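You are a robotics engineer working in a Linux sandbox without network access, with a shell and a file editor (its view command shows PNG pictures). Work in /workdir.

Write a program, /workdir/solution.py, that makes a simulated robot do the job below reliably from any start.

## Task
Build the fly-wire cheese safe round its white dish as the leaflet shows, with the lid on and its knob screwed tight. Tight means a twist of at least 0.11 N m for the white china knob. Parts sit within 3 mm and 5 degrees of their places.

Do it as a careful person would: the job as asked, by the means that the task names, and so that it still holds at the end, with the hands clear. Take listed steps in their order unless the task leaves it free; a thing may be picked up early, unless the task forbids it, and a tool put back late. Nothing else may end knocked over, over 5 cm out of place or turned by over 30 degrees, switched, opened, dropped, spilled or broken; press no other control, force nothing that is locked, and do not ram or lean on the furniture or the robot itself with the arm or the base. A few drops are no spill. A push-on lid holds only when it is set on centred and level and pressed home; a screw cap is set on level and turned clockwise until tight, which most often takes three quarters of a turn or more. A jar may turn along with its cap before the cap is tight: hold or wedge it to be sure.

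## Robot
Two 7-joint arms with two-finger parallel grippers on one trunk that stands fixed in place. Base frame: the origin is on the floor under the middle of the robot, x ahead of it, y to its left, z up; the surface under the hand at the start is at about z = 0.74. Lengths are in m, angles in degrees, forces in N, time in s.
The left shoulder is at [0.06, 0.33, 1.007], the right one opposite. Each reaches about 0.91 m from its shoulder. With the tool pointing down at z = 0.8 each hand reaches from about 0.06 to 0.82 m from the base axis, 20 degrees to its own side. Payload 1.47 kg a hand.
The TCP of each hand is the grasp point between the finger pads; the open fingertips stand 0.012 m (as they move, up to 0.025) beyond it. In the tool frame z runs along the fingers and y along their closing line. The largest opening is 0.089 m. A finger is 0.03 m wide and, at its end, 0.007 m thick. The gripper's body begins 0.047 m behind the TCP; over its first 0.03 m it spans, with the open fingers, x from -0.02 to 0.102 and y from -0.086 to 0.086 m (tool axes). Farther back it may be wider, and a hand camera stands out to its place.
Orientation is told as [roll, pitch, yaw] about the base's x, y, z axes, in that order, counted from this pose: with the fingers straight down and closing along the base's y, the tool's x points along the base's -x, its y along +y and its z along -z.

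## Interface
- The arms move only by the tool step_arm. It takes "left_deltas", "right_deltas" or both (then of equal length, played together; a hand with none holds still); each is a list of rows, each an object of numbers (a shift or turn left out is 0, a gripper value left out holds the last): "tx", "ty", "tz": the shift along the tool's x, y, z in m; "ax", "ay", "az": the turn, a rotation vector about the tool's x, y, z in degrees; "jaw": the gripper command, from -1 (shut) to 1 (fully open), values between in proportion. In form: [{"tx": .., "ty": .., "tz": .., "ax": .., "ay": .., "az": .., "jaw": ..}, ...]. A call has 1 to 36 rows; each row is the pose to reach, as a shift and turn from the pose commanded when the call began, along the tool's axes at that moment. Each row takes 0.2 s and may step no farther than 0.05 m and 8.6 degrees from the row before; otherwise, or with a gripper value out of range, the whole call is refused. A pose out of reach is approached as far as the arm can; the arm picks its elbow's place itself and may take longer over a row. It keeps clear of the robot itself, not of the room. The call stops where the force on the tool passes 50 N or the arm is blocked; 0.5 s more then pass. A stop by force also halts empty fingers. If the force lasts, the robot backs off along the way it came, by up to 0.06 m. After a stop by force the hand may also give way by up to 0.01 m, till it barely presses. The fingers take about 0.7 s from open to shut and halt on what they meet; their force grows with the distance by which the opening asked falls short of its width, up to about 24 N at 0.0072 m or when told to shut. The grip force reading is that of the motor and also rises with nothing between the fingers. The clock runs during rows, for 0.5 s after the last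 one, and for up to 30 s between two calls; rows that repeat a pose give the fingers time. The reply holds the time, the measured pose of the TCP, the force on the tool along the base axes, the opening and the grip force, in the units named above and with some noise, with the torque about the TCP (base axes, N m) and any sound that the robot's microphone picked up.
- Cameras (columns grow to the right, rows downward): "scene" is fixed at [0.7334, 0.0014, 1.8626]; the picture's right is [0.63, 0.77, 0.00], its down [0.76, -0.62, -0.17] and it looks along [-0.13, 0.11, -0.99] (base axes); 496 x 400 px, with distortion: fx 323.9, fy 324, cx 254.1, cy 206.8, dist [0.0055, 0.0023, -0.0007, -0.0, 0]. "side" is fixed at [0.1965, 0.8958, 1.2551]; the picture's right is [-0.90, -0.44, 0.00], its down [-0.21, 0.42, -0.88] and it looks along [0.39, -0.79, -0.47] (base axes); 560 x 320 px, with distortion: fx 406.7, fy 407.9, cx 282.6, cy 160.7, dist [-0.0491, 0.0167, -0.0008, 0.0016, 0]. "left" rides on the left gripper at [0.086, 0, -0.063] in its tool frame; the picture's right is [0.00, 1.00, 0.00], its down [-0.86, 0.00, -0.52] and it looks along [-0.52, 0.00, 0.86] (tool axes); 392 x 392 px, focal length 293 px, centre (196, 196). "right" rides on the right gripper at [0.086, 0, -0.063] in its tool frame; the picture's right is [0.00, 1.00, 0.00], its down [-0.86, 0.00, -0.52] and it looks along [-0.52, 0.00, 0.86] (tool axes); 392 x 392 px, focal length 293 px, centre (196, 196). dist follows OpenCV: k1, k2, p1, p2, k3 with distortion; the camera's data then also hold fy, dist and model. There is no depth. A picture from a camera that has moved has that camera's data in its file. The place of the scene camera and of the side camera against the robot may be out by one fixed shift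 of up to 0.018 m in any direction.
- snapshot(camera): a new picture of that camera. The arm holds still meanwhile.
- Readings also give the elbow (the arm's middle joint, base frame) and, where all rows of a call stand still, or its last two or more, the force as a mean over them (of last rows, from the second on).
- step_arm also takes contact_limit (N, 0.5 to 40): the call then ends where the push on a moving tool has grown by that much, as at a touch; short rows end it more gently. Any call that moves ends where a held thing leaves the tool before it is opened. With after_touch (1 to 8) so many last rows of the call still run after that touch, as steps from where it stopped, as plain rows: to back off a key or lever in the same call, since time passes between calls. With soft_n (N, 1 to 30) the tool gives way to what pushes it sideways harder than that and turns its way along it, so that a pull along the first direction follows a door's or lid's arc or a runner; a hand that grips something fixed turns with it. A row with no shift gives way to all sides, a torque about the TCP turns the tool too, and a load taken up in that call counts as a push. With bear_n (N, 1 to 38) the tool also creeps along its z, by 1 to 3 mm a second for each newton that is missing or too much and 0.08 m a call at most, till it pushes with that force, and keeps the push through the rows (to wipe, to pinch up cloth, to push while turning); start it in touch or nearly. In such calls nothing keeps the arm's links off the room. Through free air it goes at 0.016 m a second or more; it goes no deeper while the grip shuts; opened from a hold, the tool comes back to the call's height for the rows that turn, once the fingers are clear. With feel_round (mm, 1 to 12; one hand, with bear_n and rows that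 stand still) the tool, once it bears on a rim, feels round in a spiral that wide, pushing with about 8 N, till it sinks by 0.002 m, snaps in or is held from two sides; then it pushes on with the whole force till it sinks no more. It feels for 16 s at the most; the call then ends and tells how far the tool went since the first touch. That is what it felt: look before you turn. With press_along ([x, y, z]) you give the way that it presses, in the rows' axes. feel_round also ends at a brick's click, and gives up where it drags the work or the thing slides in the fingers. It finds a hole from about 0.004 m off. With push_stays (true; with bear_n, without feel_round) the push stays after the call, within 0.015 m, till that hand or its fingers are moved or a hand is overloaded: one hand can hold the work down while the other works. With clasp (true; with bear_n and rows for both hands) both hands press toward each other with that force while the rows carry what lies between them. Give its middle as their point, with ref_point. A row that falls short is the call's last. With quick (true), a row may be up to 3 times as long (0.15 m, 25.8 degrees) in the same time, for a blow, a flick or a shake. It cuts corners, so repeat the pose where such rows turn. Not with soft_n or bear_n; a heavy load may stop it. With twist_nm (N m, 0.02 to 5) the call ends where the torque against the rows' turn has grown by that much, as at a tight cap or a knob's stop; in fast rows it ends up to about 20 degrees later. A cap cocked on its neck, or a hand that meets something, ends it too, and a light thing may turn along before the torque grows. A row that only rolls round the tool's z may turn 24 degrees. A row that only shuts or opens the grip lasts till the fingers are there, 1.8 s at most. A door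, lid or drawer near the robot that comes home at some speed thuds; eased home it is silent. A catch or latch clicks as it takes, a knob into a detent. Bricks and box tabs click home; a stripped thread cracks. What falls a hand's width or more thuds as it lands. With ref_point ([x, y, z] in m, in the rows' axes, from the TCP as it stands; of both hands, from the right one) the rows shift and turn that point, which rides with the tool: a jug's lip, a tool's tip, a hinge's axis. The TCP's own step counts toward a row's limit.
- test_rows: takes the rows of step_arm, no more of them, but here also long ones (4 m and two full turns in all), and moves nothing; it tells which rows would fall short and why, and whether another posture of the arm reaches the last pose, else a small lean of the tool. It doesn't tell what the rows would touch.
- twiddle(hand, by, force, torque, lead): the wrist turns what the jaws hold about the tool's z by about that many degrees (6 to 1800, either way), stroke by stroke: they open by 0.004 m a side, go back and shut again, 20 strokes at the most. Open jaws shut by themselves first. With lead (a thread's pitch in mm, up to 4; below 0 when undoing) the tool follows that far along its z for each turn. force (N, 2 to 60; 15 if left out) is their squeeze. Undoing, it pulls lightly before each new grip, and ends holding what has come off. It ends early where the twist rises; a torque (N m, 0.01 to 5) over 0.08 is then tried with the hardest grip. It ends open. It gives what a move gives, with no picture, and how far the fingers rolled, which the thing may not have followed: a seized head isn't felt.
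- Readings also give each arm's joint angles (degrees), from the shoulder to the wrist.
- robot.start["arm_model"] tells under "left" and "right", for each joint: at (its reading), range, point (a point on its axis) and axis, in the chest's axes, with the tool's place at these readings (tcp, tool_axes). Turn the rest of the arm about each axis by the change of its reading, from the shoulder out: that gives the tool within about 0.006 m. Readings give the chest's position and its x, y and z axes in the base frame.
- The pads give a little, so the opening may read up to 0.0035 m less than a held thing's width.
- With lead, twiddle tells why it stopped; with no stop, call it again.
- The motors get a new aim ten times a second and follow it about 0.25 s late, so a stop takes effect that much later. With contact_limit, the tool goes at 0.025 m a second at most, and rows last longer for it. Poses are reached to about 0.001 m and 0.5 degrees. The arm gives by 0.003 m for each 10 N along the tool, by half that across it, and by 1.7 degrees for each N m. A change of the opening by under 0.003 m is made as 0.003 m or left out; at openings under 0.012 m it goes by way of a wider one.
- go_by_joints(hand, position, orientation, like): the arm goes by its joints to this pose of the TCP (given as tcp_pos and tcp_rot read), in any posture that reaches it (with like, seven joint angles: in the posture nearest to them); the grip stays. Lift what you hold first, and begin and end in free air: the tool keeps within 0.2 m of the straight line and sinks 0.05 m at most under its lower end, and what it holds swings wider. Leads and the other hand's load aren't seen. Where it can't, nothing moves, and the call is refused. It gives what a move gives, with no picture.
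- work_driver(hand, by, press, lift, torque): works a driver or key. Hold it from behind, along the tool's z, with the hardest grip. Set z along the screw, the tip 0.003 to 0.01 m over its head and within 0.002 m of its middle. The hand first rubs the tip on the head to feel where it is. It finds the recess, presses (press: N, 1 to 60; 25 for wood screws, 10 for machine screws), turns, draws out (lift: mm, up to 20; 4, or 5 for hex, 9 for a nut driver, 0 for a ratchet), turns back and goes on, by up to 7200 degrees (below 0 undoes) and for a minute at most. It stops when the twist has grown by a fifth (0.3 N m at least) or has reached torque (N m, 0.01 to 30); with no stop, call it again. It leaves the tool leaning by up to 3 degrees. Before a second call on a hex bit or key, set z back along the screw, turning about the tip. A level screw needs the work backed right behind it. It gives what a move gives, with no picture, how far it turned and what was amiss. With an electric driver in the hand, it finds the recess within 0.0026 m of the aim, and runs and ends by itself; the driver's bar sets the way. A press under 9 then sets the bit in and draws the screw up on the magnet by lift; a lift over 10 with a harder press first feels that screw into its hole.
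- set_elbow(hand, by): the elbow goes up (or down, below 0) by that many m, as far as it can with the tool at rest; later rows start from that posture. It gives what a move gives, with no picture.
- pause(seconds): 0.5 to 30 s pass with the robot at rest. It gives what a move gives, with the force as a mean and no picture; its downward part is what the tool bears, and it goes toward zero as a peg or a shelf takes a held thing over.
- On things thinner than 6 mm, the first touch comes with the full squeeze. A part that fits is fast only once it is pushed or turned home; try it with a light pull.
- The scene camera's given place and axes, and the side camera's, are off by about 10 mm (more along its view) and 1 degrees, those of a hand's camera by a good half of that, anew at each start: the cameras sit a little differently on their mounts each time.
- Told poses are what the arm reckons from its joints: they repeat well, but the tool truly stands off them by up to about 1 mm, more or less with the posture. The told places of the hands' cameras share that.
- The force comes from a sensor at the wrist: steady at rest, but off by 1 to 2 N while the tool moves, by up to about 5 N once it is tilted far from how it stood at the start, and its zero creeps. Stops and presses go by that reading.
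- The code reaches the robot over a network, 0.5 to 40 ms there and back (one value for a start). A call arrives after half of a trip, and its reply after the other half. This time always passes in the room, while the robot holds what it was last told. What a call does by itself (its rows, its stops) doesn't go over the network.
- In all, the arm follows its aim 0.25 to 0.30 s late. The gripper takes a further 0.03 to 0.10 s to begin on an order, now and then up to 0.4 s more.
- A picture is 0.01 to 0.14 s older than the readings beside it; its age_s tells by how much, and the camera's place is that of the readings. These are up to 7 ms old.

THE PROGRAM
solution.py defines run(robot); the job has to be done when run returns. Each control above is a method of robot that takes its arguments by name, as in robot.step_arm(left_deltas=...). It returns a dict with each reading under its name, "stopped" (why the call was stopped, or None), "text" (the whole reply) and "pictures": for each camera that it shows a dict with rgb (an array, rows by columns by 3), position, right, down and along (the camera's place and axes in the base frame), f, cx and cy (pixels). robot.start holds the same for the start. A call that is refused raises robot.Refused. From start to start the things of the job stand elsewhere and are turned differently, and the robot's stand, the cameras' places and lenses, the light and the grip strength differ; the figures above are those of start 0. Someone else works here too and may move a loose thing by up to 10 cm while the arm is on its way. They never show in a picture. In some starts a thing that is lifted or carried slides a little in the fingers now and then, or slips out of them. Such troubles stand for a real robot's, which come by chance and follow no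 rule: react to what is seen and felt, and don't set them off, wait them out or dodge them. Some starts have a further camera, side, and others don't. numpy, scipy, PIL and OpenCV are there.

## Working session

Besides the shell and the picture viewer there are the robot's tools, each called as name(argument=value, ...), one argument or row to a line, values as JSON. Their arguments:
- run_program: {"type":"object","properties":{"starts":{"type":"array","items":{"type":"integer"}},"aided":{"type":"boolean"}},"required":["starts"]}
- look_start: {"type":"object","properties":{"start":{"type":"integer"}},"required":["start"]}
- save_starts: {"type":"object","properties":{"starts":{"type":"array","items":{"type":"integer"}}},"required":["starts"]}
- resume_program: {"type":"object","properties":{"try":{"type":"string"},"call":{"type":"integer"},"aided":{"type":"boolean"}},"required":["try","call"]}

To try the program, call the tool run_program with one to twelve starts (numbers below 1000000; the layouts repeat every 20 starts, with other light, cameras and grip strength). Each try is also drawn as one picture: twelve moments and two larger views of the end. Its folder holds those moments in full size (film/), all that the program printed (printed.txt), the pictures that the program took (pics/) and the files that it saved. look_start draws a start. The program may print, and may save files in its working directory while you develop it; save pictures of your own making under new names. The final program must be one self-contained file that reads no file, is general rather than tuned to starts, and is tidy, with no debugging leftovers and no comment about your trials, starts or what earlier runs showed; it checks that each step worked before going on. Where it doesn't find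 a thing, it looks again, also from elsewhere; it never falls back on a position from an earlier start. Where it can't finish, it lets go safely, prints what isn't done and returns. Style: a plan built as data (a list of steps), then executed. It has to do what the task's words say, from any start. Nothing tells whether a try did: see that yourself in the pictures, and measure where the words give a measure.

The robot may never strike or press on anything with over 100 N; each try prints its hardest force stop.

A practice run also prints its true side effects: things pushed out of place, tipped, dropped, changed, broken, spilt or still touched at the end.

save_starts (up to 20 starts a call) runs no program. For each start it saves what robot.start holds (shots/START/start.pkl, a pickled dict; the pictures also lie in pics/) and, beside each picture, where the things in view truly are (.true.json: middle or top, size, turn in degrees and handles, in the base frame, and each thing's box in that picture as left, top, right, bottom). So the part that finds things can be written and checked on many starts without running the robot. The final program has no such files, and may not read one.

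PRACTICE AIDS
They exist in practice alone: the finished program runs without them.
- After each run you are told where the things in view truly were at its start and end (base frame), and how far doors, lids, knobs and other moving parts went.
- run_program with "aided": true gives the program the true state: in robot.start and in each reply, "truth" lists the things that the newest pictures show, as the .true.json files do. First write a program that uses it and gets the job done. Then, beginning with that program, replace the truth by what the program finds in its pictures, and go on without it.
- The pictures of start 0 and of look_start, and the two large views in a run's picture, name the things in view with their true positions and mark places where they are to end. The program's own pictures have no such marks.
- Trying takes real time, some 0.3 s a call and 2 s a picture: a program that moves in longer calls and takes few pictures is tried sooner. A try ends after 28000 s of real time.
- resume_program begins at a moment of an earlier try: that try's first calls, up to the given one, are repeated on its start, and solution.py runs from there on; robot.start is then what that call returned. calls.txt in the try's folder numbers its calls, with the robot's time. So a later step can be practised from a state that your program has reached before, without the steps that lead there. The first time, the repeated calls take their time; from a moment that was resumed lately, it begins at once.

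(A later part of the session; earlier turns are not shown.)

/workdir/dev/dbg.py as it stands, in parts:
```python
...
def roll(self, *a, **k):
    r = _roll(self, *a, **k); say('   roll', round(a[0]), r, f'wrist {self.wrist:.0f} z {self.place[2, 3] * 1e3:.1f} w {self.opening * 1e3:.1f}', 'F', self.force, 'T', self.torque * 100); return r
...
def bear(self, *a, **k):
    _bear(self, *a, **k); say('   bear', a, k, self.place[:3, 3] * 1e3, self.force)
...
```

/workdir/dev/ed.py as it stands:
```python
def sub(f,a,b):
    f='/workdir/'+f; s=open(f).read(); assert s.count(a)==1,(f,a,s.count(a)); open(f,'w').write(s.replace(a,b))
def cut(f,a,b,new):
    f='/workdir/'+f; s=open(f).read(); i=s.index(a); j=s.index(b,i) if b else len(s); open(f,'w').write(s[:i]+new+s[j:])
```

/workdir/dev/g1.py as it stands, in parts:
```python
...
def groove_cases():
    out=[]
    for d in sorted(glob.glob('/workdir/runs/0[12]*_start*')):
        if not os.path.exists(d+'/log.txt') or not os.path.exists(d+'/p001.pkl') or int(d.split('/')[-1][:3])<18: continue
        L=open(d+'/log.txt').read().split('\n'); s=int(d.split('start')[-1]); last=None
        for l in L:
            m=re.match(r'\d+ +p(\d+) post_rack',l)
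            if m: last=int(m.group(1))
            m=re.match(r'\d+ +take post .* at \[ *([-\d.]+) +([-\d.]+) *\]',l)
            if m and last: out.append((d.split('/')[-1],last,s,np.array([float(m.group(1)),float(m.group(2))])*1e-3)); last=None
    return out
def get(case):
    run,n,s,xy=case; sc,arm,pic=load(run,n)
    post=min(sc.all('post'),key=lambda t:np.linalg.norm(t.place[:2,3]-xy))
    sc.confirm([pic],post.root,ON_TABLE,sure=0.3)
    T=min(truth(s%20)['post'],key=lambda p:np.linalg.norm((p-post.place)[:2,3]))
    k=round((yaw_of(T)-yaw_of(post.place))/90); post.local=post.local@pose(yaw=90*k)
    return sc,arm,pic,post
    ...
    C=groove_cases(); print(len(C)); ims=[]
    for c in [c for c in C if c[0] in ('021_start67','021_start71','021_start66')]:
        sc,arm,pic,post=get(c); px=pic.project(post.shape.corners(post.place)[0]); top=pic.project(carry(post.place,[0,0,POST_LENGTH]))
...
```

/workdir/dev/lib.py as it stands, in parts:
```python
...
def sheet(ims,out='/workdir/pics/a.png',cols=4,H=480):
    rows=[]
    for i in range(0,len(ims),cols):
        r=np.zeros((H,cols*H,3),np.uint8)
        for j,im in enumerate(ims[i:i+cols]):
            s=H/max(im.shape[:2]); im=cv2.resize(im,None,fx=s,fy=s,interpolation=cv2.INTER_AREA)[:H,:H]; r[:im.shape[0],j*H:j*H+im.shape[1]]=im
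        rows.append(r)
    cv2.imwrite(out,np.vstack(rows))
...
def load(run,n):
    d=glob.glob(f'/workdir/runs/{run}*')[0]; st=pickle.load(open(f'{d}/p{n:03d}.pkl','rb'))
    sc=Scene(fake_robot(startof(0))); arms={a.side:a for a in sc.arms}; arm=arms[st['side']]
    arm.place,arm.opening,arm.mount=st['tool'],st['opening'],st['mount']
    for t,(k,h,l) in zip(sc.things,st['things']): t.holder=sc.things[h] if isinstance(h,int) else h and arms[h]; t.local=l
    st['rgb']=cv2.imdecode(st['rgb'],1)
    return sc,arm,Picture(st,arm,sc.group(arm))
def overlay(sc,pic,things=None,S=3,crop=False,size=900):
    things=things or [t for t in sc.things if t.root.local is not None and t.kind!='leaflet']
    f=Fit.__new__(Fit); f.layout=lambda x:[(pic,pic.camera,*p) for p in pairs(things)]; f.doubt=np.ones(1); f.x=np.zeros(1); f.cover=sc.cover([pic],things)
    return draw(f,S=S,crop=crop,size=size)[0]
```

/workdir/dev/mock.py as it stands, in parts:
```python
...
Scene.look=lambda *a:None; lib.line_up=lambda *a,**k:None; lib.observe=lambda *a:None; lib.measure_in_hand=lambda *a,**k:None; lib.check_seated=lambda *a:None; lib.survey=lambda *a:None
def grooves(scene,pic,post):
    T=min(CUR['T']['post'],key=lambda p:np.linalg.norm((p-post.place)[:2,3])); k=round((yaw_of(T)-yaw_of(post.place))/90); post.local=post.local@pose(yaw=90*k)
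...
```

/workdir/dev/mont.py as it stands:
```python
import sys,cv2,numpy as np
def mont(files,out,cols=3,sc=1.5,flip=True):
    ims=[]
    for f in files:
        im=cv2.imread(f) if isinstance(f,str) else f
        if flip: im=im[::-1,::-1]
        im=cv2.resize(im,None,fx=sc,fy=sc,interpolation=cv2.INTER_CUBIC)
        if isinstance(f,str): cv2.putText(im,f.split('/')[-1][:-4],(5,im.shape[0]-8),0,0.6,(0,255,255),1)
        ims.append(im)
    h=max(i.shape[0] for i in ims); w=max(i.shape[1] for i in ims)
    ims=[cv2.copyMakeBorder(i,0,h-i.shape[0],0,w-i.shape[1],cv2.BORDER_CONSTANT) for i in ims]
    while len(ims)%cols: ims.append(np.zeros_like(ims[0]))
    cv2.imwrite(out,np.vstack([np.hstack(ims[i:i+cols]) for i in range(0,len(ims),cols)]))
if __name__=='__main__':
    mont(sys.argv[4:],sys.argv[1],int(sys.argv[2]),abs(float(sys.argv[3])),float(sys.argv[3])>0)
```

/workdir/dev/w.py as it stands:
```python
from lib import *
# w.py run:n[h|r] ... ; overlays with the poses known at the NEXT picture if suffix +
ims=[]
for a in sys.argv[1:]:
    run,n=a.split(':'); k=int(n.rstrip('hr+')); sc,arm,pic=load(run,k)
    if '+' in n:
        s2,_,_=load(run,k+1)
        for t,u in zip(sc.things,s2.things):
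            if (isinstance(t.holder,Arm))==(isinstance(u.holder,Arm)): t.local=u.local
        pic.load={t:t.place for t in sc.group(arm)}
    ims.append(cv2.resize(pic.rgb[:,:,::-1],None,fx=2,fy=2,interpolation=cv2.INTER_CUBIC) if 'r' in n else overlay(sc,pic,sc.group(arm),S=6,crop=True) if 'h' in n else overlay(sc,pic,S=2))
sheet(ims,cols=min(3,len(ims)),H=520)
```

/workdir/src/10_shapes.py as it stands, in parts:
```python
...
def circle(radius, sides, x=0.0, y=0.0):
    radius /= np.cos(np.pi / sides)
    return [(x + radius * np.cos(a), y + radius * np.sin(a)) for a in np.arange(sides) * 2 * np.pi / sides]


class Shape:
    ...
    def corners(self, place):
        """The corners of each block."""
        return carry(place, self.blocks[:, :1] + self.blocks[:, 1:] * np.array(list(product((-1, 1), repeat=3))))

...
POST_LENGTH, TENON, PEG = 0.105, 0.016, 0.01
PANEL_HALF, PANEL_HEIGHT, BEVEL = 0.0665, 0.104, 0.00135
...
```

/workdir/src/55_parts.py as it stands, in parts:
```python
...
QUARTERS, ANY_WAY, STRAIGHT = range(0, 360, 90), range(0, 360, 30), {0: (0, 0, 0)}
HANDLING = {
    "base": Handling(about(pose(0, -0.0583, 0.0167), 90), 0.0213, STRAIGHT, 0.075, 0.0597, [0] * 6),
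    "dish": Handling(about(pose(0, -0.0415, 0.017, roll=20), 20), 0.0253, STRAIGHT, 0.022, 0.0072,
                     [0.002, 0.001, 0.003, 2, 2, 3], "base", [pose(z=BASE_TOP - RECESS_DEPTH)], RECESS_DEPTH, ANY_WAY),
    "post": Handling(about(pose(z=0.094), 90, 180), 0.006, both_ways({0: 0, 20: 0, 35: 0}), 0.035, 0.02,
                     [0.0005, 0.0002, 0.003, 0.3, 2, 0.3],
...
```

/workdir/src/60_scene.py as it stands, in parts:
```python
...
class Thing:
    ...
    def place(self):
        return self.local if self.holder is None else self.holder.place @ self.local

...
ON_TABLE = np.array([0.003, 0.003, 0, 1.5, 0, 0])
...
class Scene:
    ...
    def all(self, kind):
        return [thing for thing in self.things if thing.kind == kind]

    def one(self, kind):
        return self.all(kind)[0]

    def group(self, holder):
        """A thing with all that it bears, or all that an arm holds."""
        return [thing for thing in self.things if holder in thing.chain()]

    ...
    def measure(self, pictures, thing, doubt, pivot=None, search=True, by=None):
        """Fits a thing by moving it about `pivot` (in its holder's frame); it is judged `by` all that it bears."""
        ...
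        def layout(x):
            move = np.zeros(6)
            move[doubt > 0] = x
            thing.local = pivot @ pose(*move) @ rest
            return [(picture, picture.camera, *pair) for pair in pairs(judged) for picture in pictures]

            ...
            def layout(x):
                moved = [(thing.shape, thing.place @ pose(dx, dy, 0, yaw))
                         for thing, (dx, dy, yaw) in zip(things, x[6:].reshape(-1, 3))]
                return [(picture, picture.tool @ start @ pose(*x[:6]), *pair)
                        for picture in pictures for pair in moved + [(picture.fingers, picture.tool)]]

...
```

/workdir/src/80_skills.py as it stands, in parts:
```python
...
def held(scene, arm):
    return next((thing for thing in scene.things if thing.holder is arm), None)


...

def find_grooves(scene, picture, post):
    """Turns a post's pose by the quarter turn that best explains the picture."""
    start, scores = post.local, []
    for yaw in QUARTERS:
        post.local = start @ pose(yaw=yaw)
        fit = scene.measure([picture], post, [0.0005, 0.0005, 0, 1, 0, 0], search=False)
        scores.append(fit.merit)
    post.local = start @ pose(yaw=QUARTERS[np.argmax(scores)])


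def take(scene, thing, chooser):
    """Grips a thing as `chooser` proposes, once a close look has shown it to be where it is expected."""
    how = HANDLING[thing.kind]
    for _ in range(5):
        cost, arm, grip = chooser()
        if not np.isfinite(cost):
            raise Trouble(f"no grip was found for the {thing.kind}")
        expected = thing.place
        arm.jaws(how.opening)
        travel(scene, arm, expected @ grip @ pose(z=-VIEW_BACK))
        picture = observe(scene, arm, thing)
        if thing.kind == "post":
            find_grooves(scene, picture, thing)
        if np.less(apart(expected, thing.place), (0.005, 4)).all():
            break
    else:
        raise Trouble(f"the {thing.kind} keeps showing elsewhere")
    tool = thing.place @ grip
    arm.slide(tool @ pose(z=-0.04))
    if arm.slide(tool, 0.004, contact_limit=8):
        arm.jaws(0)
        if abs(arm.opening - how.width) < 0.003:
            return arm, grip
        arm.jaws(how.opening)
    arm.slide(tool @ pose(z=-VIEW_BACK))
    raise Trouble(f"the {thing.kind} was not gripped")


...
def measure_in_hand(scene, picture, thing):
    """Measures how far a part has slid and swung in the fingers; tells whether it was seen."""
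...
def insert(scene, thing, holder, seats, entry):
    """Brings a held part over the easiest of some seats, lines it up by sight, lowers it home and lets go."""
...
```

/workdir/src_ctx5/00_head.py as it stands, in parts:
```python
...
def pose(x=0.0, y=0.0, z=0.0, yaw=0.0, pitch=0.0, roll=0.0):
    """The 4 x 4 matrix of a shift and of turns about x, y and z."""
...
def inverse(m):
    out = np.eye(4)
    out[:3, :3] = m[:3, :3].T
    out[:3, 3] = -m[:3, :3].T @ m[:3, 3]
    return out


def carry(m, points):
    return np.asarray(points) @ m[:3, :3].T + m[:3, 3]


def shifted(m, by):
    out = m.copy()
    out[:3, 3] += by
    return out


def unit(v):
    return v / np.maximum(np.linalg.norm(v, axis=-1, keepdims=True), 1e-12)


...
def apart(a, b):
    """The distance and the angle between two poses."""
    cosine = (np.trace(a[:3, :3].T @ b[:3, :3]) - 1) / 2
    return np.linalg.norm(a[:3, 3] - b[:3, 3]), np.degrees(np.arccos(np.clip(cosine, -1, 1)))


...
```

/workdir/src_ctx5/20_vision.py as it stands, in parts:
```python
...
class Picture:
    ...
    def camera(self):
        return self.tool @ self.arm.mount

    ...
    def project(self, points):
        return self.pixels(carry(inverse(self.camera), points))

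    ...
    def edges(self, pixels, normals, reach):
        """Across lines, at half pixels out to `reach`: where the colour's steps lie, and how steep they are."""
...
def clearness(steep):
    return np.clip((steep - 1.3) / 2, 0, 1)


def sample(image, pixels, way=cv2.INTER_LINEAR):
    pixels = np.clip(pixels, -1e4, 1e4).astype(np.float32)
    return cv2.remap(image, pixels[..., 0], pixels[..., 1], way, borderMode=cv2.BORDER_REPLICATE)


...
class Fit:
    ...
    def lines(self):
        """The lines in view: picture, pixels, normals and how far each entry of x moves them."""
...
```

View /workdir/pics/a.png

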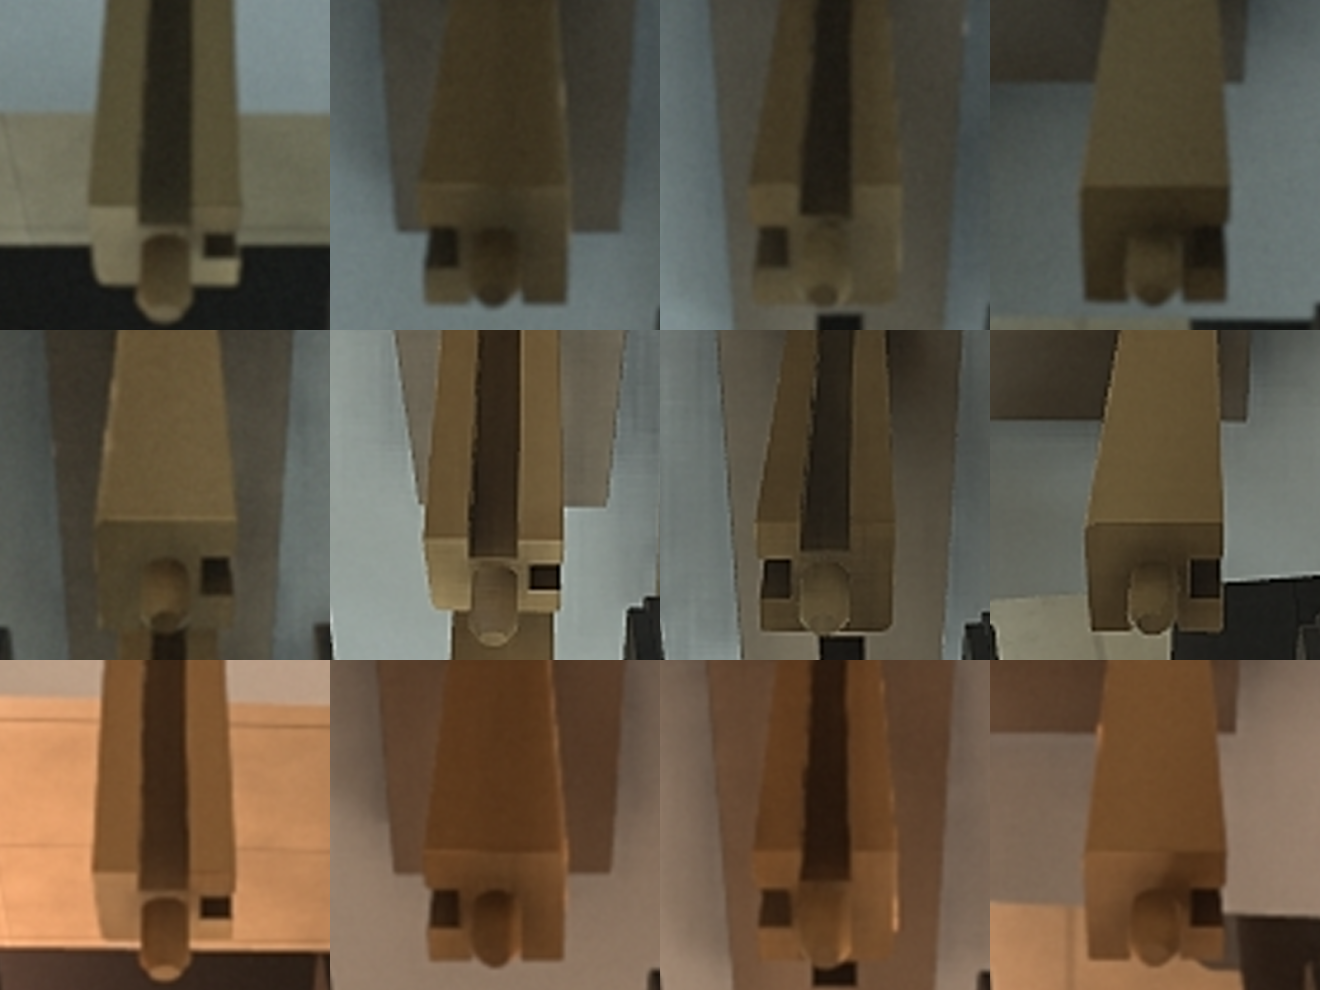

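```bash
cd /workdir/dev && cat > g2.py <<'E'
from g1 import *
def dark(picture,place):
    light=np.log(picture.rgb.astype(np.float32).mean(2)+3); out=[]
    for yaw in QUARTERS:
        side=place@pose(yaw=yaw); facing=unit(carry(inverse(side),picture.camera[:3,3])[:2])[0]
        spots=[(0.01,z) for z in (0.06,0.07,0.08,0.09,0.1)] if facing>0.7 else [(x,POST_LENGTH) for x in (0.0065,0.0075,0.0085)]
        a,m,b=sample(light,picture.project(carry(side,[[(x,y,z) for x,z in spots] for y in (-0.007,0,0.007)]))).mean(1)
        out.append((facing,(a+b)/2-m))
    return np.array(out)
R=[]
for c in groove_cases():
    sc,arm,pic,post=get(c)
    if post.holder.kind!='post_rack': continue
    d=dark(pic,post.place); f=d[:,0].argmax()
    g=[k for k in ((f+1)%4,(f+3)%4) if k<2][0]
    R.append((f<2,d[f,1],d[g,1],d[(g+2)%4,1],c[0],c[1]))
A=np.array([r[:4] for r in R],float)
np.set_printoptions(precision=2)
print('front groove',np.sort(A[A[:,0]==1,1])[[0,1,2,3,10,-1]],'front plain',np.sort(A[A[:,0]==0,1])[[0,10,-4,-3,-2,-1]])
print('notch',np.sort(A[:,2])[[0,1,2,3,10,-1]],'plain',np.sort(A[:,3])[[0,10,-4,-3,-2,-1]],'diff',np.sort(A[:,2]-A[:,3])[:6])
print(sorted(R,key=lambda r:r[2]-r[3])[:3])
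E
python3 g2.py
```

```text
front groove [0.51 0.53 0.53 0.54 0.58 0.86] front plain [-0.08 -0.04  0.06  0.06  0.12  0.12]
notch [0.42 0.44 0.47 0.5  0.65 1.35] plain [-0.04 -0.02  0.07  0.07  0.08  0.08] diff [0.44 0.44 0.45 0.5  0.58 0.58]
[(np.False_, np.float64(-0.05033063888549805), np.float64(0.4229435920715332), np.float64(-0.01267242431640625), '021_start80', 25), (np.False_, np.float64(-0.030248641967773438), np.float64(0.44371461868286133), np.float64(0.007129192352294922), '020_start60', 31), (np.False_, np.float64(-0.06164264678955078), np.float64(0.47054147720336914), np.float64(0.017501354217529297), '018_start40', 25)]
```

```bash
cd /workdir && python3 - <<'E'
import sys; sys.path.insert(0,'dev')
from ed import *
cut('src/80_skills.py','def find_grooves','def take(','''def find_grooves(picture, post):
    """Turns a post's pose by quarter turns till its grooves lie where the picture is dark."""
    light, scores = np.log(picture.rgb.astype(np.float32).mean(2) + 3), []
    for yaw in QUARTERS:
        side = post.place @ pose(yaw=yaw)
        facing = unit(carry(inverse(side), picture.camera[:3, 3])[:2])[0]
        spots = [(0.01, 0.07), (0.01, 0.095)] if facing > 0.7 else [(0.007, POST_LENGTH), (0.008, POST_LENGTH)]
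        points = carry(side, [[(x, y, z) for x, z in spots] for y in (-0.007, 0, 0.007)])
        left, middle, right = sample(light, picture.project(points)).mean(1)
        scores.append((facing > -0.7) * ((left + right) / 2 - middle - 0.3))
    post.local = post.local @ pose(yaw=QUARTERS[np.argmax(scores + np.roll(scores, -1))])


''')
sub('src/80_skills.py','find_grooves(scene, picture, thing)','find_grooves(picture, thing)')
sub('dev/mock.py','def grooves(scene,pic,post):','def grooves(pic,post):')
E
cat dev/ed.py; grep -n "def take" -B3 src/80_skills.py
cd dev && cat > p1.py <<'E'
"""presence statistics: true and false fits"""
from lib import *
import re,os,random
cases=[]
for d in sorted(glob.glob('/workdir/runs/02[01]*_start*')):
    seen=set()
    for l in open(d+'/log.txt'):
        m=re.match(r'\d+ +p(\d+) (base|panel_rack|post_rack|lid|frame|dish|knob) ([\d.]+)/(\d+) \[([^\]]*)\](.*)',l)
        if m and len(m.group(5).split())==3 and int(m.group(1))>6 and int(m.group(1)) not in seen:
            seen.add(int(m.group(1))); cases.append((d.split('/')[-1],int(m.group(1)),m.group(2),float(m.group(3))))
random.seed(1); random.shuffle(cases); cases.sort(key=lambda c:c[3]>0.7); cases=cases[:260]
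def loose(f,mm):
    g=[]
    for (pic,px,n,_),row in zip(f.lines(),f.layout(f.x)):
        if len(px):
            tol=0.8+mm*1e-3*pic.focal/np.linalg.norm(row[2].corners(row[3]).mean((0,1))-pic.camera[:3,3])
            o,s=pic.edges(px,n,5); g.append((clearness(s)*(np.abs(o)<tol)).max(1))
    return np.concatenate(g).mean() if g else 0
out=[]; rng=np.random.default_rng(0)
for run,n,kind,s in cases[int(sys.argv[1])::2]:
    sc,arm,pic=load(run,n); t=sc.one(kind)
    if t.holder is not None: continue
    start=t.local
    for trial in range(3):
        a=rng.uniform(0,6.3); t.local=start if trial==0 else shifted(start@pose(yaw=rng.uniform(-8,8)),rng.uniform(.03,.1)*np.array([np.cos(a),np.sin(a),0]))
        f=sc.measure([pic],t,ON_TABLE*(3 if trial else 1))
        if trial==0: true=t.local
        elif apart(true,t.local)[0]<0.005: continue
        out.append((run,n,kind,len(sc.group(t)),trial>0,f.support,f.count,max([s for s,k in f.shares if k>40]+[0]),loose(f,0.5),loose(f,1.0)))
pickle.dump(out,open(f'/tmp/p1_{sys.argv[1]}.pkl','wb'))
E
export OMP_NUM_THREADS=1; time (python3 p1.py 0 & python3 p1.py 1; wait)
cat > p2.py <<'E'
import pickle,numpy as np
np.set_printoptions(precision=2,linewidth=200)
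R=[r for i in (0,1) for r in pickle.load(open(f'/tmp/p1_{i}.pkl','rb')) if r[6]>12]
for kind in sorted({r[2] for r in R}):
    T=np.array([r[5:] for r in R if r[2]==kind and not r[4]]); F=np.array([r[5:] for r in R if r[2]==kind and r[4]])
    print(kind,len(T),len(F))
    for name,f in (('support',lambda A:A[:,0]),('mix',lambda A:(A[:,0]+np.maximum(A[:,0],A[:,2]))/2),('l0.5',lambda A:A[:,3]),('l1',lambda A:A[:,4])):
        print('  ',name,np.sort(f(T))[:6],np.sort(f(F))[-6:])
E
python3 p2.py
```

```text
def sub(f,a,b):
    f='/workdir/'+f; s=open(f).read(); assert s.count(a)==1,(f,a,s.count(a)); open(f,'w').write(s.replace(a,b))
def cut(f,a,b,new):
    f='/workdir/'+f; s=open(f).read(); i=s.index(a); j=s.index(b,i) if b else len(s); open(f,'w').write(s[:i]+new+s[j:])
98-    post.local = post.local @ pose(yaw=QUARTERS[np.argmax(scores + np.roll(scores, -1))])
99-
100-
101:def take(scene, thing, chooser):
base 152 288
   support [0.54 0.54 0.55 0.56 0.56 0.57] [0.56 0.57 0.57 0.6  0.65 0.7 ]
   mix [0.61 0.65 0.68 0.69 0.69 0.69] [0.64 0.65 0.65 0.65 0.66 0.72]
   l0.5 [0.65 0.66 0.67 0.67 0.7  0.75] [0.61 0.62 0.63 0.65 0.69 0.7 ]
   l1 [0.71 0.78 0.8  0.8  0.83 0.85] [0.65 0.68 0.71 0.71 0.73 0.74]
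dish 5 9
   support [0.81 0.86 0.86 0.88 0.94] [0.17 0.17 0.19 0.19 0.21 0.26]
   mix [0.81 0.86 0.86 0.88 0.94] [0.17 0.17 0.19 0.19 0.21 0.26]
   l0.5 [0.89 0.92 0.94 0.95 0.96] [0.2  0.23 0.29 0.3  0.33 0.38]
   l1 [0.97 0.98 0.98 0.99 1.  ] [0.22 0.27 0.34 0.35 0.36 0.4 ]
frame 3 6
   support [0.67 0.81 1.  ] [0.12 0.14 0.23 0.26 0.32 0.51]
   mix [0.67 0.81 1.  ] [0.12 0.14 0.23 0.26 0.32 0.51]
   l0.5 [0.77 1.   1.  ] [0.12 0.15 0.25 0.27 0.36 0.54]
   l1 [0.87 1.   1.  ] [0.12 0.16 0.27 0.29 0.39 0.54]
knob 2 4
   support [0.81 0.9 ] [0.05 0.06 0.15 0.27]
   mix [0.81 0.9 ] [0.05 0.06 0.15 0.27]
   l0.5 [0.89 0.92] [0.04 0.07 0.25 0.39]
   l1 [0.93 0.97] [0.05 0.09 0.29 0.43]
lid 14 27
   support [0.   0.   0.55 0.58 0.61 0.63] [0.33 0.34 0.34 0.36 0.38 0.4 ]
   mix [0.   0.   0.55 0.58 0.61 0.63] [0.33 0.34 0.34 0.36 0.38 0.4 ]
   l0.5 [0.   0.   0.73 0.75 0.78 0.93] [0.37 0.38 0.4  0.45 0.45 0.46]
   l1 [0.   0.   0.77 0.81 0.82 0.97] [0.4  0.41 0.43 0.46 0.51 0.53]
panel_rack 60 120
   support [0.45 0.48 0.48 0.49 0.5  0.52] [0.61 0.61 0.63 0.66 0.68 0.75]
   mix [0.56 0.6  0.61 0.63 0.64 0.64] [0.69 0.69 0.7  0.72 0.74 0.75]
   l0.5 [0.62 0.64 0.64 0.7  0.72 0.74] [0.82 0.82 0.82 0.83 0.85 0.86]
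   l1 [0.72 0.76 0.78 0.86 0.86 0.87] [0.84 0.84 0.85 0.85 0.9  0.9 ]
post_rack 24 47
   support [0.76 0.79 0.82 0.85 0.86 0.86] [0.55 0.58 0.59 0.6  0.68 0.81]
   mix [0.88 0.89 0.9  0.9  0.91 0.93] [0.68 0.75 0.76 0.77 0.82 0.84]
   l0.5 [0.85 0.85 0.86 0.89 0.93 0.94] [0.58 0.62 0.62 0.65 0.69 0.87]
   l1 [0.86 0.87 0.87 0.9  0.94 0.94] [0.63 0.64 0.65 0.7  0.7  0.93]
real	1m14.979s
user	2m21.023s
sys	0m4.277s
```

```bash
cd /workdir/dev && cat > p3.py <<'E'
from lib import *
ims=[]
for run,n in (('021_start76',28),('021_start67',33),('021_start71',37)):
    sc,arm,pic=load(run,n); t=sc.one('panel_rack'); f=sc.measure([pic],t,ON_TABLE)
    S=4; im=cv2.resize(pic.rgb[:,:,::-1],None,fx=S,fy=S,interpolation=cv2.INTER_CUBIC)
    for p,px,nn,_ in f.lines():
        if len(px):
            o,s=pic.edges(px,nn,3); g=(clearness(s)*(np.abs(o)<0.8)).max(1); h=(clearness(s)*(np.abs(o)<2.5)).max(1)
            for q,a,b in zip(px,g,h): cv2.circle(im,tuple(int(v) for v in np.round((q+.5)*S-.5)),2,(0,255,0) if a>.5 else (0,255,255) if b>.5 else (0,0,255),-1)
    ims.append(im[100:1400,500:] if n!=37 else im[100:1400,:1068])
    for p in sc.all('panel'):
        l=p.local; g=sc.measure([pic],p,[.001,.0005,.0005,.3,.3,1]); print(run,f'{g.support:.2f}/{g.count}',(g.x*[1e3,1e3,1e3,1,1,1]).round(1)); p.local=l
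cv2.imwrite('/workdir/pics/a.png',cv2.resize(np.hstack(ims),None,fx=.55,fy=.55,interpolation=cv2.INTER_AREA))
E
python3 p3.py
```

```text
021_start76 0.82/96 [ 1.3 -0.2  1.4  0.1 -0.3  0. ]
021_start76 0.84/122 [-0.2  0.3  0.6  0.2  0.4 -0.2]
021_start76 0.75/85 [ 1.8  0.5  1.   0.2  0.2 -0.3]
021_start76 0.86/7 [ 0.  -0.  -0.  -0.   0.   0.1]
021_start67 0.73/44 [-0.6  0.   0.7 -0.1  0.1  0.2]
021_start67 0.71/121 [ 0.2 -0.3  1.1 -0.1  0.1 -0.2]
021_start67 0.80/137 [-0.1 -0.2  0.8 -0.1 -0.1 -0.1]
021_start67 0.92/158 [-0.2 -0.2  0.9  0.2  0.  -0.2]
021_start71 0.62/21 [ 0.1  0.1 -0.1  0.   0.  -0.3]
021_start71 0.79/89 [ 0.1 -0.2  0.9  0.2  0.  -0.1]
021_start71 0.92/124 [-0.5 -0.   0.7  0.1  0.1 -0. ]
021_start71 0.84/158 [ 0.8 -0.1  0.5 -0.1  0.1 -0.1]
```

View /workdir/pics/a.png

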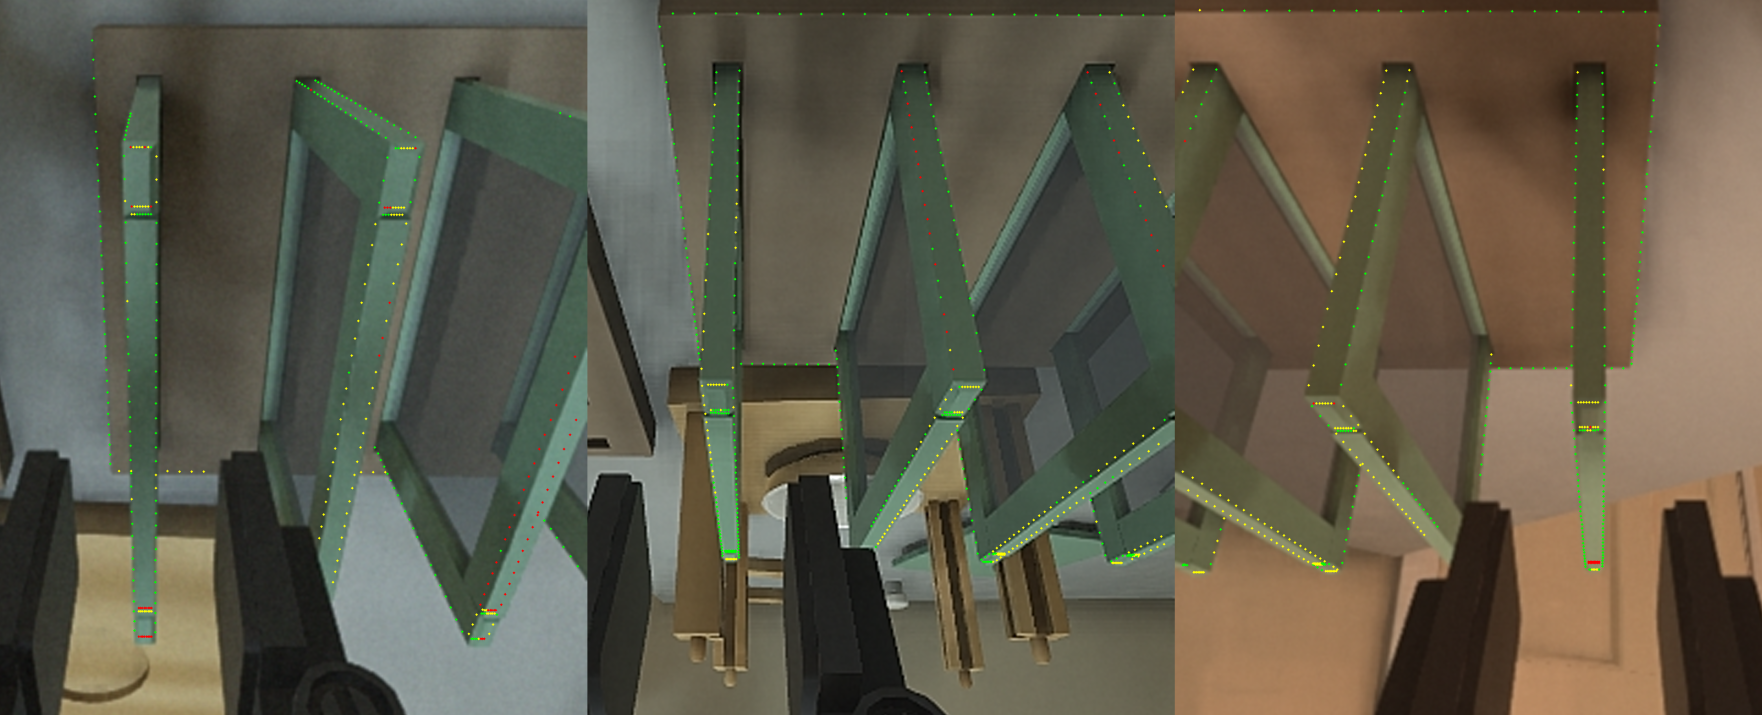

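```bash
cd /workdir/dev && cat > p4.py <<'E'
from lib import *
import re,os,random
out=[]
for d in sorted(glob.glob('/workdir/runs/02[01]*_start*'))[int(sys.argv[1])::2]:
    seen=set(); R={}
    for l in open(d+'/log.txt'):
        m=re.match(r'\d+ +p(\d+) (base|panel_rack|post_rack|lid|frame|dish|knob) ([\d.]+)/(\d+) \[([^\]]*)\](.*)',l)
        if m and len(m.group(5).split())==3 and int(m.group(1))>6 and int(m.group(1)) not in seen and float(m.group(3))>.4:
            n=int(m.group(1)); seen.add(n); sc,arm,pic=load(d.split('/')[-1],n); t=sc.one(m.group(2))
            if t.holder is not None or pic.camera[2,3]>1.15: continue
            f0=sc.measure([pic],t,ON_TABLE); f=sc.measure([pic],t,[.002,.002,.0015,.5,0,0])
            key=t.kind if t.kind!='base' else 'base' if len(sc.group(t))<11 else 'top'
            if f.count>100: R.setdefault((arm.side[0],key),[]).append((f.x[2]*1e3,f0.support,f.support))
    print(d[-2:],'  '.join(f"{k[0]}:{k[1][:5]} {np.median(v,0)[0]:+.1f}({np.min(v,0)[1]:.2f}>{np.min(v,0)[2]:.2f})" for k,v in sorted(R.items()) if k[1] in('base','top','panel_rack','post_rack')),flush=True)
E
export OMP_NUM_THREADS=1; time (python3 p4.py 0 & python3 p4.py 1; wait)
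```

```text
54 l:base +0.4(0.73>0.76)  l:panel +1.3(0.57>0.76)  l:post_ +0.4(0.86>0.90)  l:top +0.6(0.69>0.73)  r:top -0.8(0.58>0.76)
55 l:base +0.1(0.76>0.73)  l:panel +0.8(0.59>0.74)  l:post_ +0.1(0.90>0.90)  l:top +0.3(0.72>0.73)  r:top +0.8(0.74>0.80)
56 l:base +0.2(0.80>0.83)  l:panel +0.6(0.65>0.73)  l:post_ -0.0(0.90>0.90)  r:base -0.3(0.79>0.79)  r:panel +0.1(0.71>0.71)
57 l:base +0.2(0.78>0.83)  l:panel +0.7(0.73>0.87)  l:post_ +0.1(0.92>0.92)  r:base +0.1(0.83>0.87)  r:post_ -0.1(0.91>0.91)  r:top +0.5(0.62>0.68)
59 l:base +0.7(0.61>0.80)  l:panel +1.2(0.70>0.95)  l:post_ +0.5(0.93>0.93)  l:top +0.7(0.65>0.73)  r:base -0.4(0.88>0.89)  r:post_ -0.0(0.90>0.90)  r:top -0.3(0.78>0.79)
58 l:base +0.3(0.81>0.82)  l:panel +1.2(0.56>0.75)  l:post_ +0.3(0.86>0.86)  l:top +0.4(0.68>0.73)  r:base +0.4(0.77>0.81)  r:top +0.9(0.59>0.76)
60 l:base -0.0(0.71>0.70)  l:panel +0.2(0.81>0.84)  l:post_ -0.3(0.86>0.88)
61 l:base +0.3(0.71>0.80)  l:panel +0.7(0.70>0.92)  l:post_ +0.4(0.89>0.88)  l:top +0.7(0.70>0.79)  r:base -0.8(0.80>0.78)  r:panel -0.7(0.83>0.92)  r:top -0.4(0.83>0.86)
62 l:base +0.7(0.57>0.68)  l:panel +0.8(0.71>0.88)  l:post_ +0.2(0.75>0.76)  l:top +0.6(0.71>0.79)  r:base -0.2(0.91>0.91)  r:post_ +0.1(0.74>0.74)  r:top +0.3(0.88>0.93)
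63 l:base -0.4(0.75>0.76)  l:panel +0.4(0.66>0.70)  l:post_ -0.4(0.80>0.80)  l:top -0.1(0.70>0.73)  r:base -0.2(0.88>0.89)  r:top +0.2(0.80>0.82)
64 l:base +0.3(0.79>0.80)  l:panel +0.5(0.80>0.90)  l:post_ -0.1(0.75>0.75)  l:top +0.5(0.80>0.82)  r:base +0.2(0.81>0.84)  r:panel +0.7(0.81>0.95)  r:post_ +0.2(0.71>0.71)  r:top +0.5(0.83>0.85)
65 l:base +0.3(0.63>0.73)  l:panel +0.8(0.56>0.75)  l:post_ +0.2(0.88>0.88)  l:top +0.4(0.70>0.74)  r:base +1.0(0.69>0.83)  r:top +1.0(0.55>0.81)
67 l:base +0.6(0.69>0.79)  l:panel +1.3(0.45>0.78)  l:post_ +0.8(0.82>0.81)  r:base +0.8(0.81>0.89)  r:post_ +0.4(0.79>0.80)
66 l:base -0.1(0.70>0.69)  l:panel +0.3(0.75>0.77)  l:post_ -0.3(0.84>0.83)  l:top -0.2(0.54>0.54)  r:base +1.3(0.65>0.77)  r:top +0.6(0.61>0.68)
71 l:base +0.2(0.65>0.68)  l:panel +0.9(0.55>0.76)  l:post_ +0.1(0.88>0.88)  r:base +0.2(0.69>0.69)
69 l:base +0.5(0.72>0.80)  l:panel +1.0(0.59>0.87)  l:post_ +0.3(0.93>0.93)  l:top +0.8(0.76>0.81)  r:base -0.5(0.80>0.81)  r:post_ -0.7(0.93>0.92)  r:top -0.2(0.80>0.79)
76 l:panel +2.4(0.48>0.84)
80 l:base +0.2(0.81>0.84)  l:panel +0.5(0.86>0.92)  l:post_ +0.4(0.93>0.92)  l:top +0.3(0.82>0.88)  r:base +0.4(0.77>0.80)  r:top +0.4(0.59>0.59)
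real	1m44.325s
user	3m15.904s
sys	0m8.223s
```

```bash
cd /workdir && cat > dev/sum.sh <<'E'
#!/bin/bash
for d in "$@"; do echo -n "${d##*start}: "; grep -E "^[0-9]+ ==|lower |RAISED|bear" $d/log.txt | sed -E 's/ err.*//; s/^[0-9]+ +//; s/lower above //; s/bear.*/B/; s/.*RAISED.*/!/; s/== (slide|stand|put|set|the|see|bring|screw|take|find)? ?(the )?(..).*/|\3/' | tr '\n' ' ' | sed -E 's/\|pa \|pa/|/; s/\|th //; s/\|ba //; s/\|ha//'; echo; done
E
chmod +x dev/sum.sh; dev/sum.sh runs/021_start*; head -30 runs/021_start76/log.txt | cut -c1-100 | uniq -f1 | head -14
```

```text
62: |pa |di -0.2 |po -0.4 |po -0.1 |po 0.2 |po 0.1 |pa 0.5 |pa 0.3 |pa 0.7 |pa 0.4 |to 0.8 |li -0.3 |kn -0.2 |kn  
63: |pa |di -0.6 |po -0.9 |po -1.3 |po -1.4 |po -0.1 |pa 2.8 |pa 0.8 |pa 1.8 |pa 0.6 |to 0.4 |li |li 0.1 |kn -0.7 |kn  
64: |pa |di -0.3 |po 0.0 |po -0.3 |po -0.2 |po -0.2 |pa 0.4 |pa 0.7 |pa 0.8 |pa 0.2 |to 0.7 |li -0.0 |kn -0.0 |kn  
65: |pa |di 0.2 |po -0.0 |po -0.2 |po 0.9 |po -0.6 |pa -0.1 |pa 0.5 |pa 0.4 |pa 1.9 |to 1.7 |li ! |li 0.6 |kn 0.9 0.4 |kn  
66: |pa |di -0.3 |po -0.3 |po 14.3 stop l stopped in row 8 (left hand): it sank and B B |po -0.3 |po -0.8 |pa 4.4 |pa 0.1 |pa 1.0 |pa 0.1 |to 2.7 |li 0.6 |kn 1.1 |kn ! |kn ! |kn ! |kn ! 
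67: |pa |di 0.9 |po 0.2 |po 0.7 |po 1.0 |po 14.8 B |pa 104.9 105.0 104.8 103.9 ! 0.9 |pa ! |pa ! |pa ! 
69: |pa |di 0.2 |po -0.5 |po 0.3 |po 0.2 |po 14.9 B |pa 1.2 |pa 1.1 |pa 0.6 |pa 0.8 |to 0.4 |li -0.6 |kn -0.8 |kn  
71: |pa ! |pa |di 0.1 |po 0.1 |po -0.2 |po 0.6 |po -0.1 |pa 28.5 -6.8 ! |pa ! |pa ! |pa ! 
76: |pa ! ! |pa ! ! |pa ! ! |pa ! ! 
80: |pa |di 0.1 |po -0.0 |po -0.0 |po -0.4 |po -0.3 |pa 0.6 |pa 0.7 |pa 1.1 |pa 0.8 |to 1.8 |li 0.3 |kn -0.2 |kn  
33    p4 base 0.98/771 [-1.2 -1.9  0.4]
33    p4 frame 1.00/606 [-0.9 -1.8  2.4]
33    p4 lid 0.77/391 [-0.1  1.8 -0.7]
33    p4 lid 0.76/391 [-0.1  2.  -0.8]
33    p4 lid 0.75/392 [-0.1  2.1 -0.9]
33    p1 panel_rack 0.80/1477 [ 1.8 -1.2 -0.6]
33    p1 panel_rack 0.80/1478 [ 1.9 -1.2 -0.6]
33    p1 post_rack 0.87/1463 [0.4 2.4 2.7]
33    p1 dish 0.79/141 [ 0.7  3.  -0. ]
33    p4 knob 0.83/36 [-0.5 -0.5  0. ]
33   survey 
33 == bring the panels within reach
51    p7 panel_rack 0.45/400 [ 0.8 -0.4 -0.4] 0.4 0.4 0.6 0.3 0.8
51    p7 panel_rack 0.48/361 [-0.4 -1.5 -0.1] 0.7 0.5 0.5 0.3 0.9
```

```bash
cd /workdir/dev && python3 w.py 021_start71:38+ 021_start71:40 021_start71:41 021_start71:42 021_start71:43r && awk '/== slide panel 1/{f=1} f' ../runs/021_start71/log.txt | sed -n '45,70p' | grep -v "@hand" | cut -c1-150;  sed -n '180,200p' ../runs/021_start71/calls.txt | tr '\n' ';'
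```

```text
337    p41 base/post 0.97/86 [-0. -0.] 1.0 1.0
344    stop l stopped in row 23 (left hand): the force on the tool changed by as muc [701.7  30.1 892.3] F [0.1 1.6 1.7]
346   lower above -6.8 err [-1.  -0.1 -6.8 -0.1  0.2  0. ] F [0.4 2.8 1.8]
350   insert 
351    p42 base 0.76/560 [ 0.1 -0.2 -0. ] 1.0 0.9 0.7 0.9 0.9 0.0
351    p42 base 0.76/560 [ 0.  -0.2 -0. ] 1.0 0.9 0.7 0.9 0.9 0.0
351    p42 base 0.76/560 [ 0.1 -0.2 -0. ] 1.0 0.9 0.7 0.9 0.9 0.0
351    p42 panel 0.43/86 [ 0.1 -0.1  2.5 -1.3 -0.5  0.1]
351    p42 panel 0.57/76 [ 0.5 -0.3  4.9  0.1 -0.   0.6]
351    p42 panel 0.76/74 [-1.3  1.   0.7  2.2 -5.2 -1.8]
354    p43 base 0.68/549 [-0.  -0.2 -0.1] 0.9 0.4 0.8 0.9 0.9 1.0 0.3
354    p43 base 0.69/549 [-0.  -0.2 -0.1] 0.9 0.4 0.8 0.9 0.9 1.0 0.3
354    p43 base 0.69/549 [-0.  -0.2 -0.1] 0.9 0.4 0.8 0.9 0.9 1.0 0.3
354    p43 panel 0.34/134 [-0.   1.9  1.   1.4 -0.1  1. ]
354    p43 panel 0.33/133 [-0.6  2.2 -0.   1.7 -0.6 -0.6]
354    p43 panel 0.39/104 [-0.5  2.5 -1.1  1.2 -3.4  3.8]
362    p44 base 0.65/549 [ 0.1 -0.5  0.1] 1.0 0.4 0.9 0.9 0.0
362    p44 base 0.65/549 [ 0.1 -0.5  0.1] 1.0 0.4 0.9 0.9 0.0
362    p44 base 0.65/549 [ 0.1 -0.5  0.1] 1.0 0.4 0.9 0.9 0.0
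362    p44 panel 0.07/125 [ 0.  -0.9 -1.   0.6 -0.6 -0.2]
362    p44 panel 0.21/115 [-1.7 -0.4 -2.2  0.1 -1.7  0.7]
362    p44 panel 0.37/136 [-0.7  3.9 13.3  1.4 -1.5  3.3]
362   check_seated RAISED Trouble('the panel does not lie as it should')
394    p48 base 0.73/1543 [ 1.   0.6 -0.2]
394    p48 base 0.73/1543 [ 1.   0.6 -0.2]
394    p48 base 0.73/1543 [ 1.   0.6 -0.2]
180 272.5 s step_arm;181 273.7 s step_arm;182 275.4 s step_arm;183 276.5 s pause;184 276.5 s snapshot;185 280.5 s step_arm;186 285.6 s go_by_joints;187 286.7 s go_by_joints;188 287.7 s pause;189 287.7 s snapshot;190 288.8 s step_arm;191 291.6 s step_arm;192 292.7 s step_arm;193 294.5 s step_arm;194 296.3 s go_by_joints;195 298.3 s step_arm;196 300.0 s step_arm;197 301.8 s step_arm;198 303.5 s step_arm;199 305.3 s step_arm;200 306.9 s step_arm;
```

View /workdir/pics/a.png

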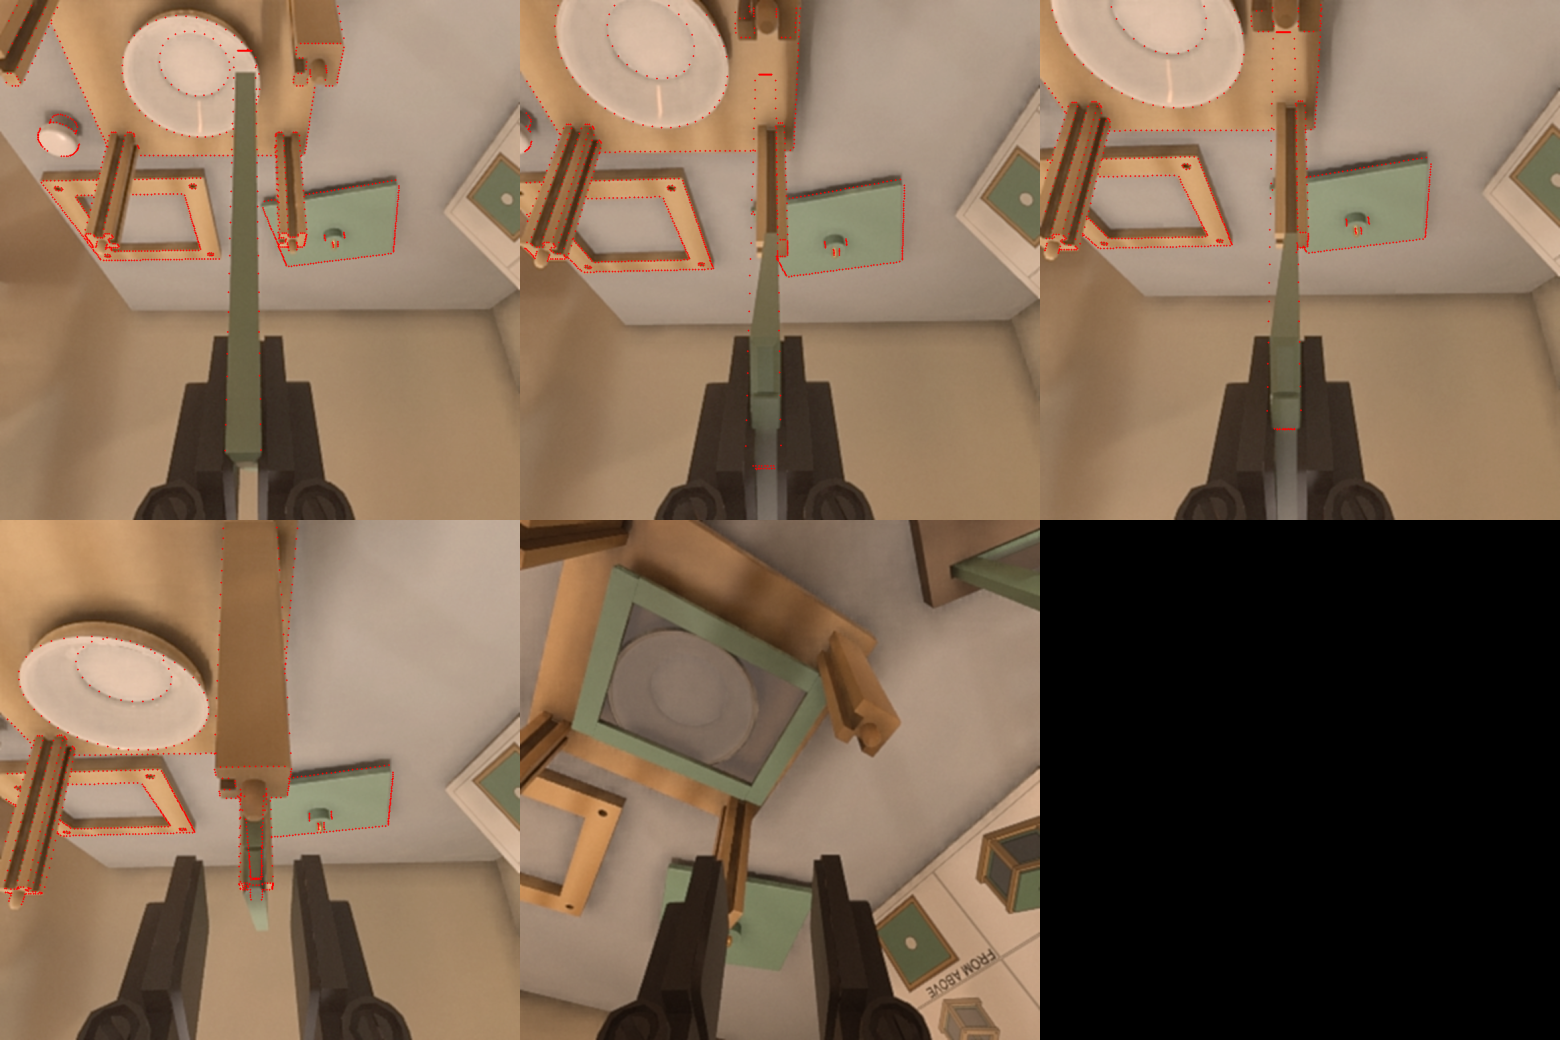

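```bash
cd /workdir/dev && cat > p5.py <<'E'
from lib import *
def p6(m): return np.r_[m[:3, 3] * 1e3, Rotation.from_matrix(m[:3, :3]).as_rotvec(degrees=True)].round(1)
ims=[]
for n in (38,39,40):
    sc,arm,pic=load('021_start71',n); t=held(sc,arm); b=sc.one('base')
    seats=[b.place@s@u for s in HANDLING['panel'].seats for u in HANDLING['panel'].turns]
    g=min(seats,key=lambda s:apart(s,t.place)[0]+apart(s,t.place)[1]/100)
    print(n,p6(inverse(g)@t.place),'cam',carry(inverse(t.place),pic.camera[:3,3]),p6(t.local))
    if n<40:
        measure_in_hand(sc,pic,t); print('  after',p6(inverse(g)@t.place))
        im=overlay(sc,pic,[t],S=6,size=9000); top=pic.project(carry(t.place,[(np.sign(t.local[0,0])*PANEL_HALF,0,z) for z in (0,PANEL_HEIGHT)]))
        for q in top: x,y=(q*6).astype(int); ims.append(im[max(0,y-150):y+150,x-150:x+150])
sheet(ims,H=360)
E
python3 p5.py
```

```text
38 [-40.  -29.7 155.    0.    0.   -0. ] cam [-0.1393  0.0025  0.1073] [  20.7    0.   104.6   -0.  -149.9   -0. ]
  after [-47.2 -30.6 153.   -0.4   3.9  -0. ]
39 [ -0.1   0.2 110.3   0.1   0.2  -0.1] cam [-0.1392  0.0025  0.1001] [  27.9   -0.8  102.7   -0.2 -146.    -0.6]
  after [  8.    0.1 115.5   0.1  -4.7  -0.1]
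40 [  0.8  -0.1 129.    0.    0.2  -0.1] cam [-0.1387  0.0024  0.107 ] [  18.4   -0.9  102.9   -0.2 -150.9   -0.7]
```

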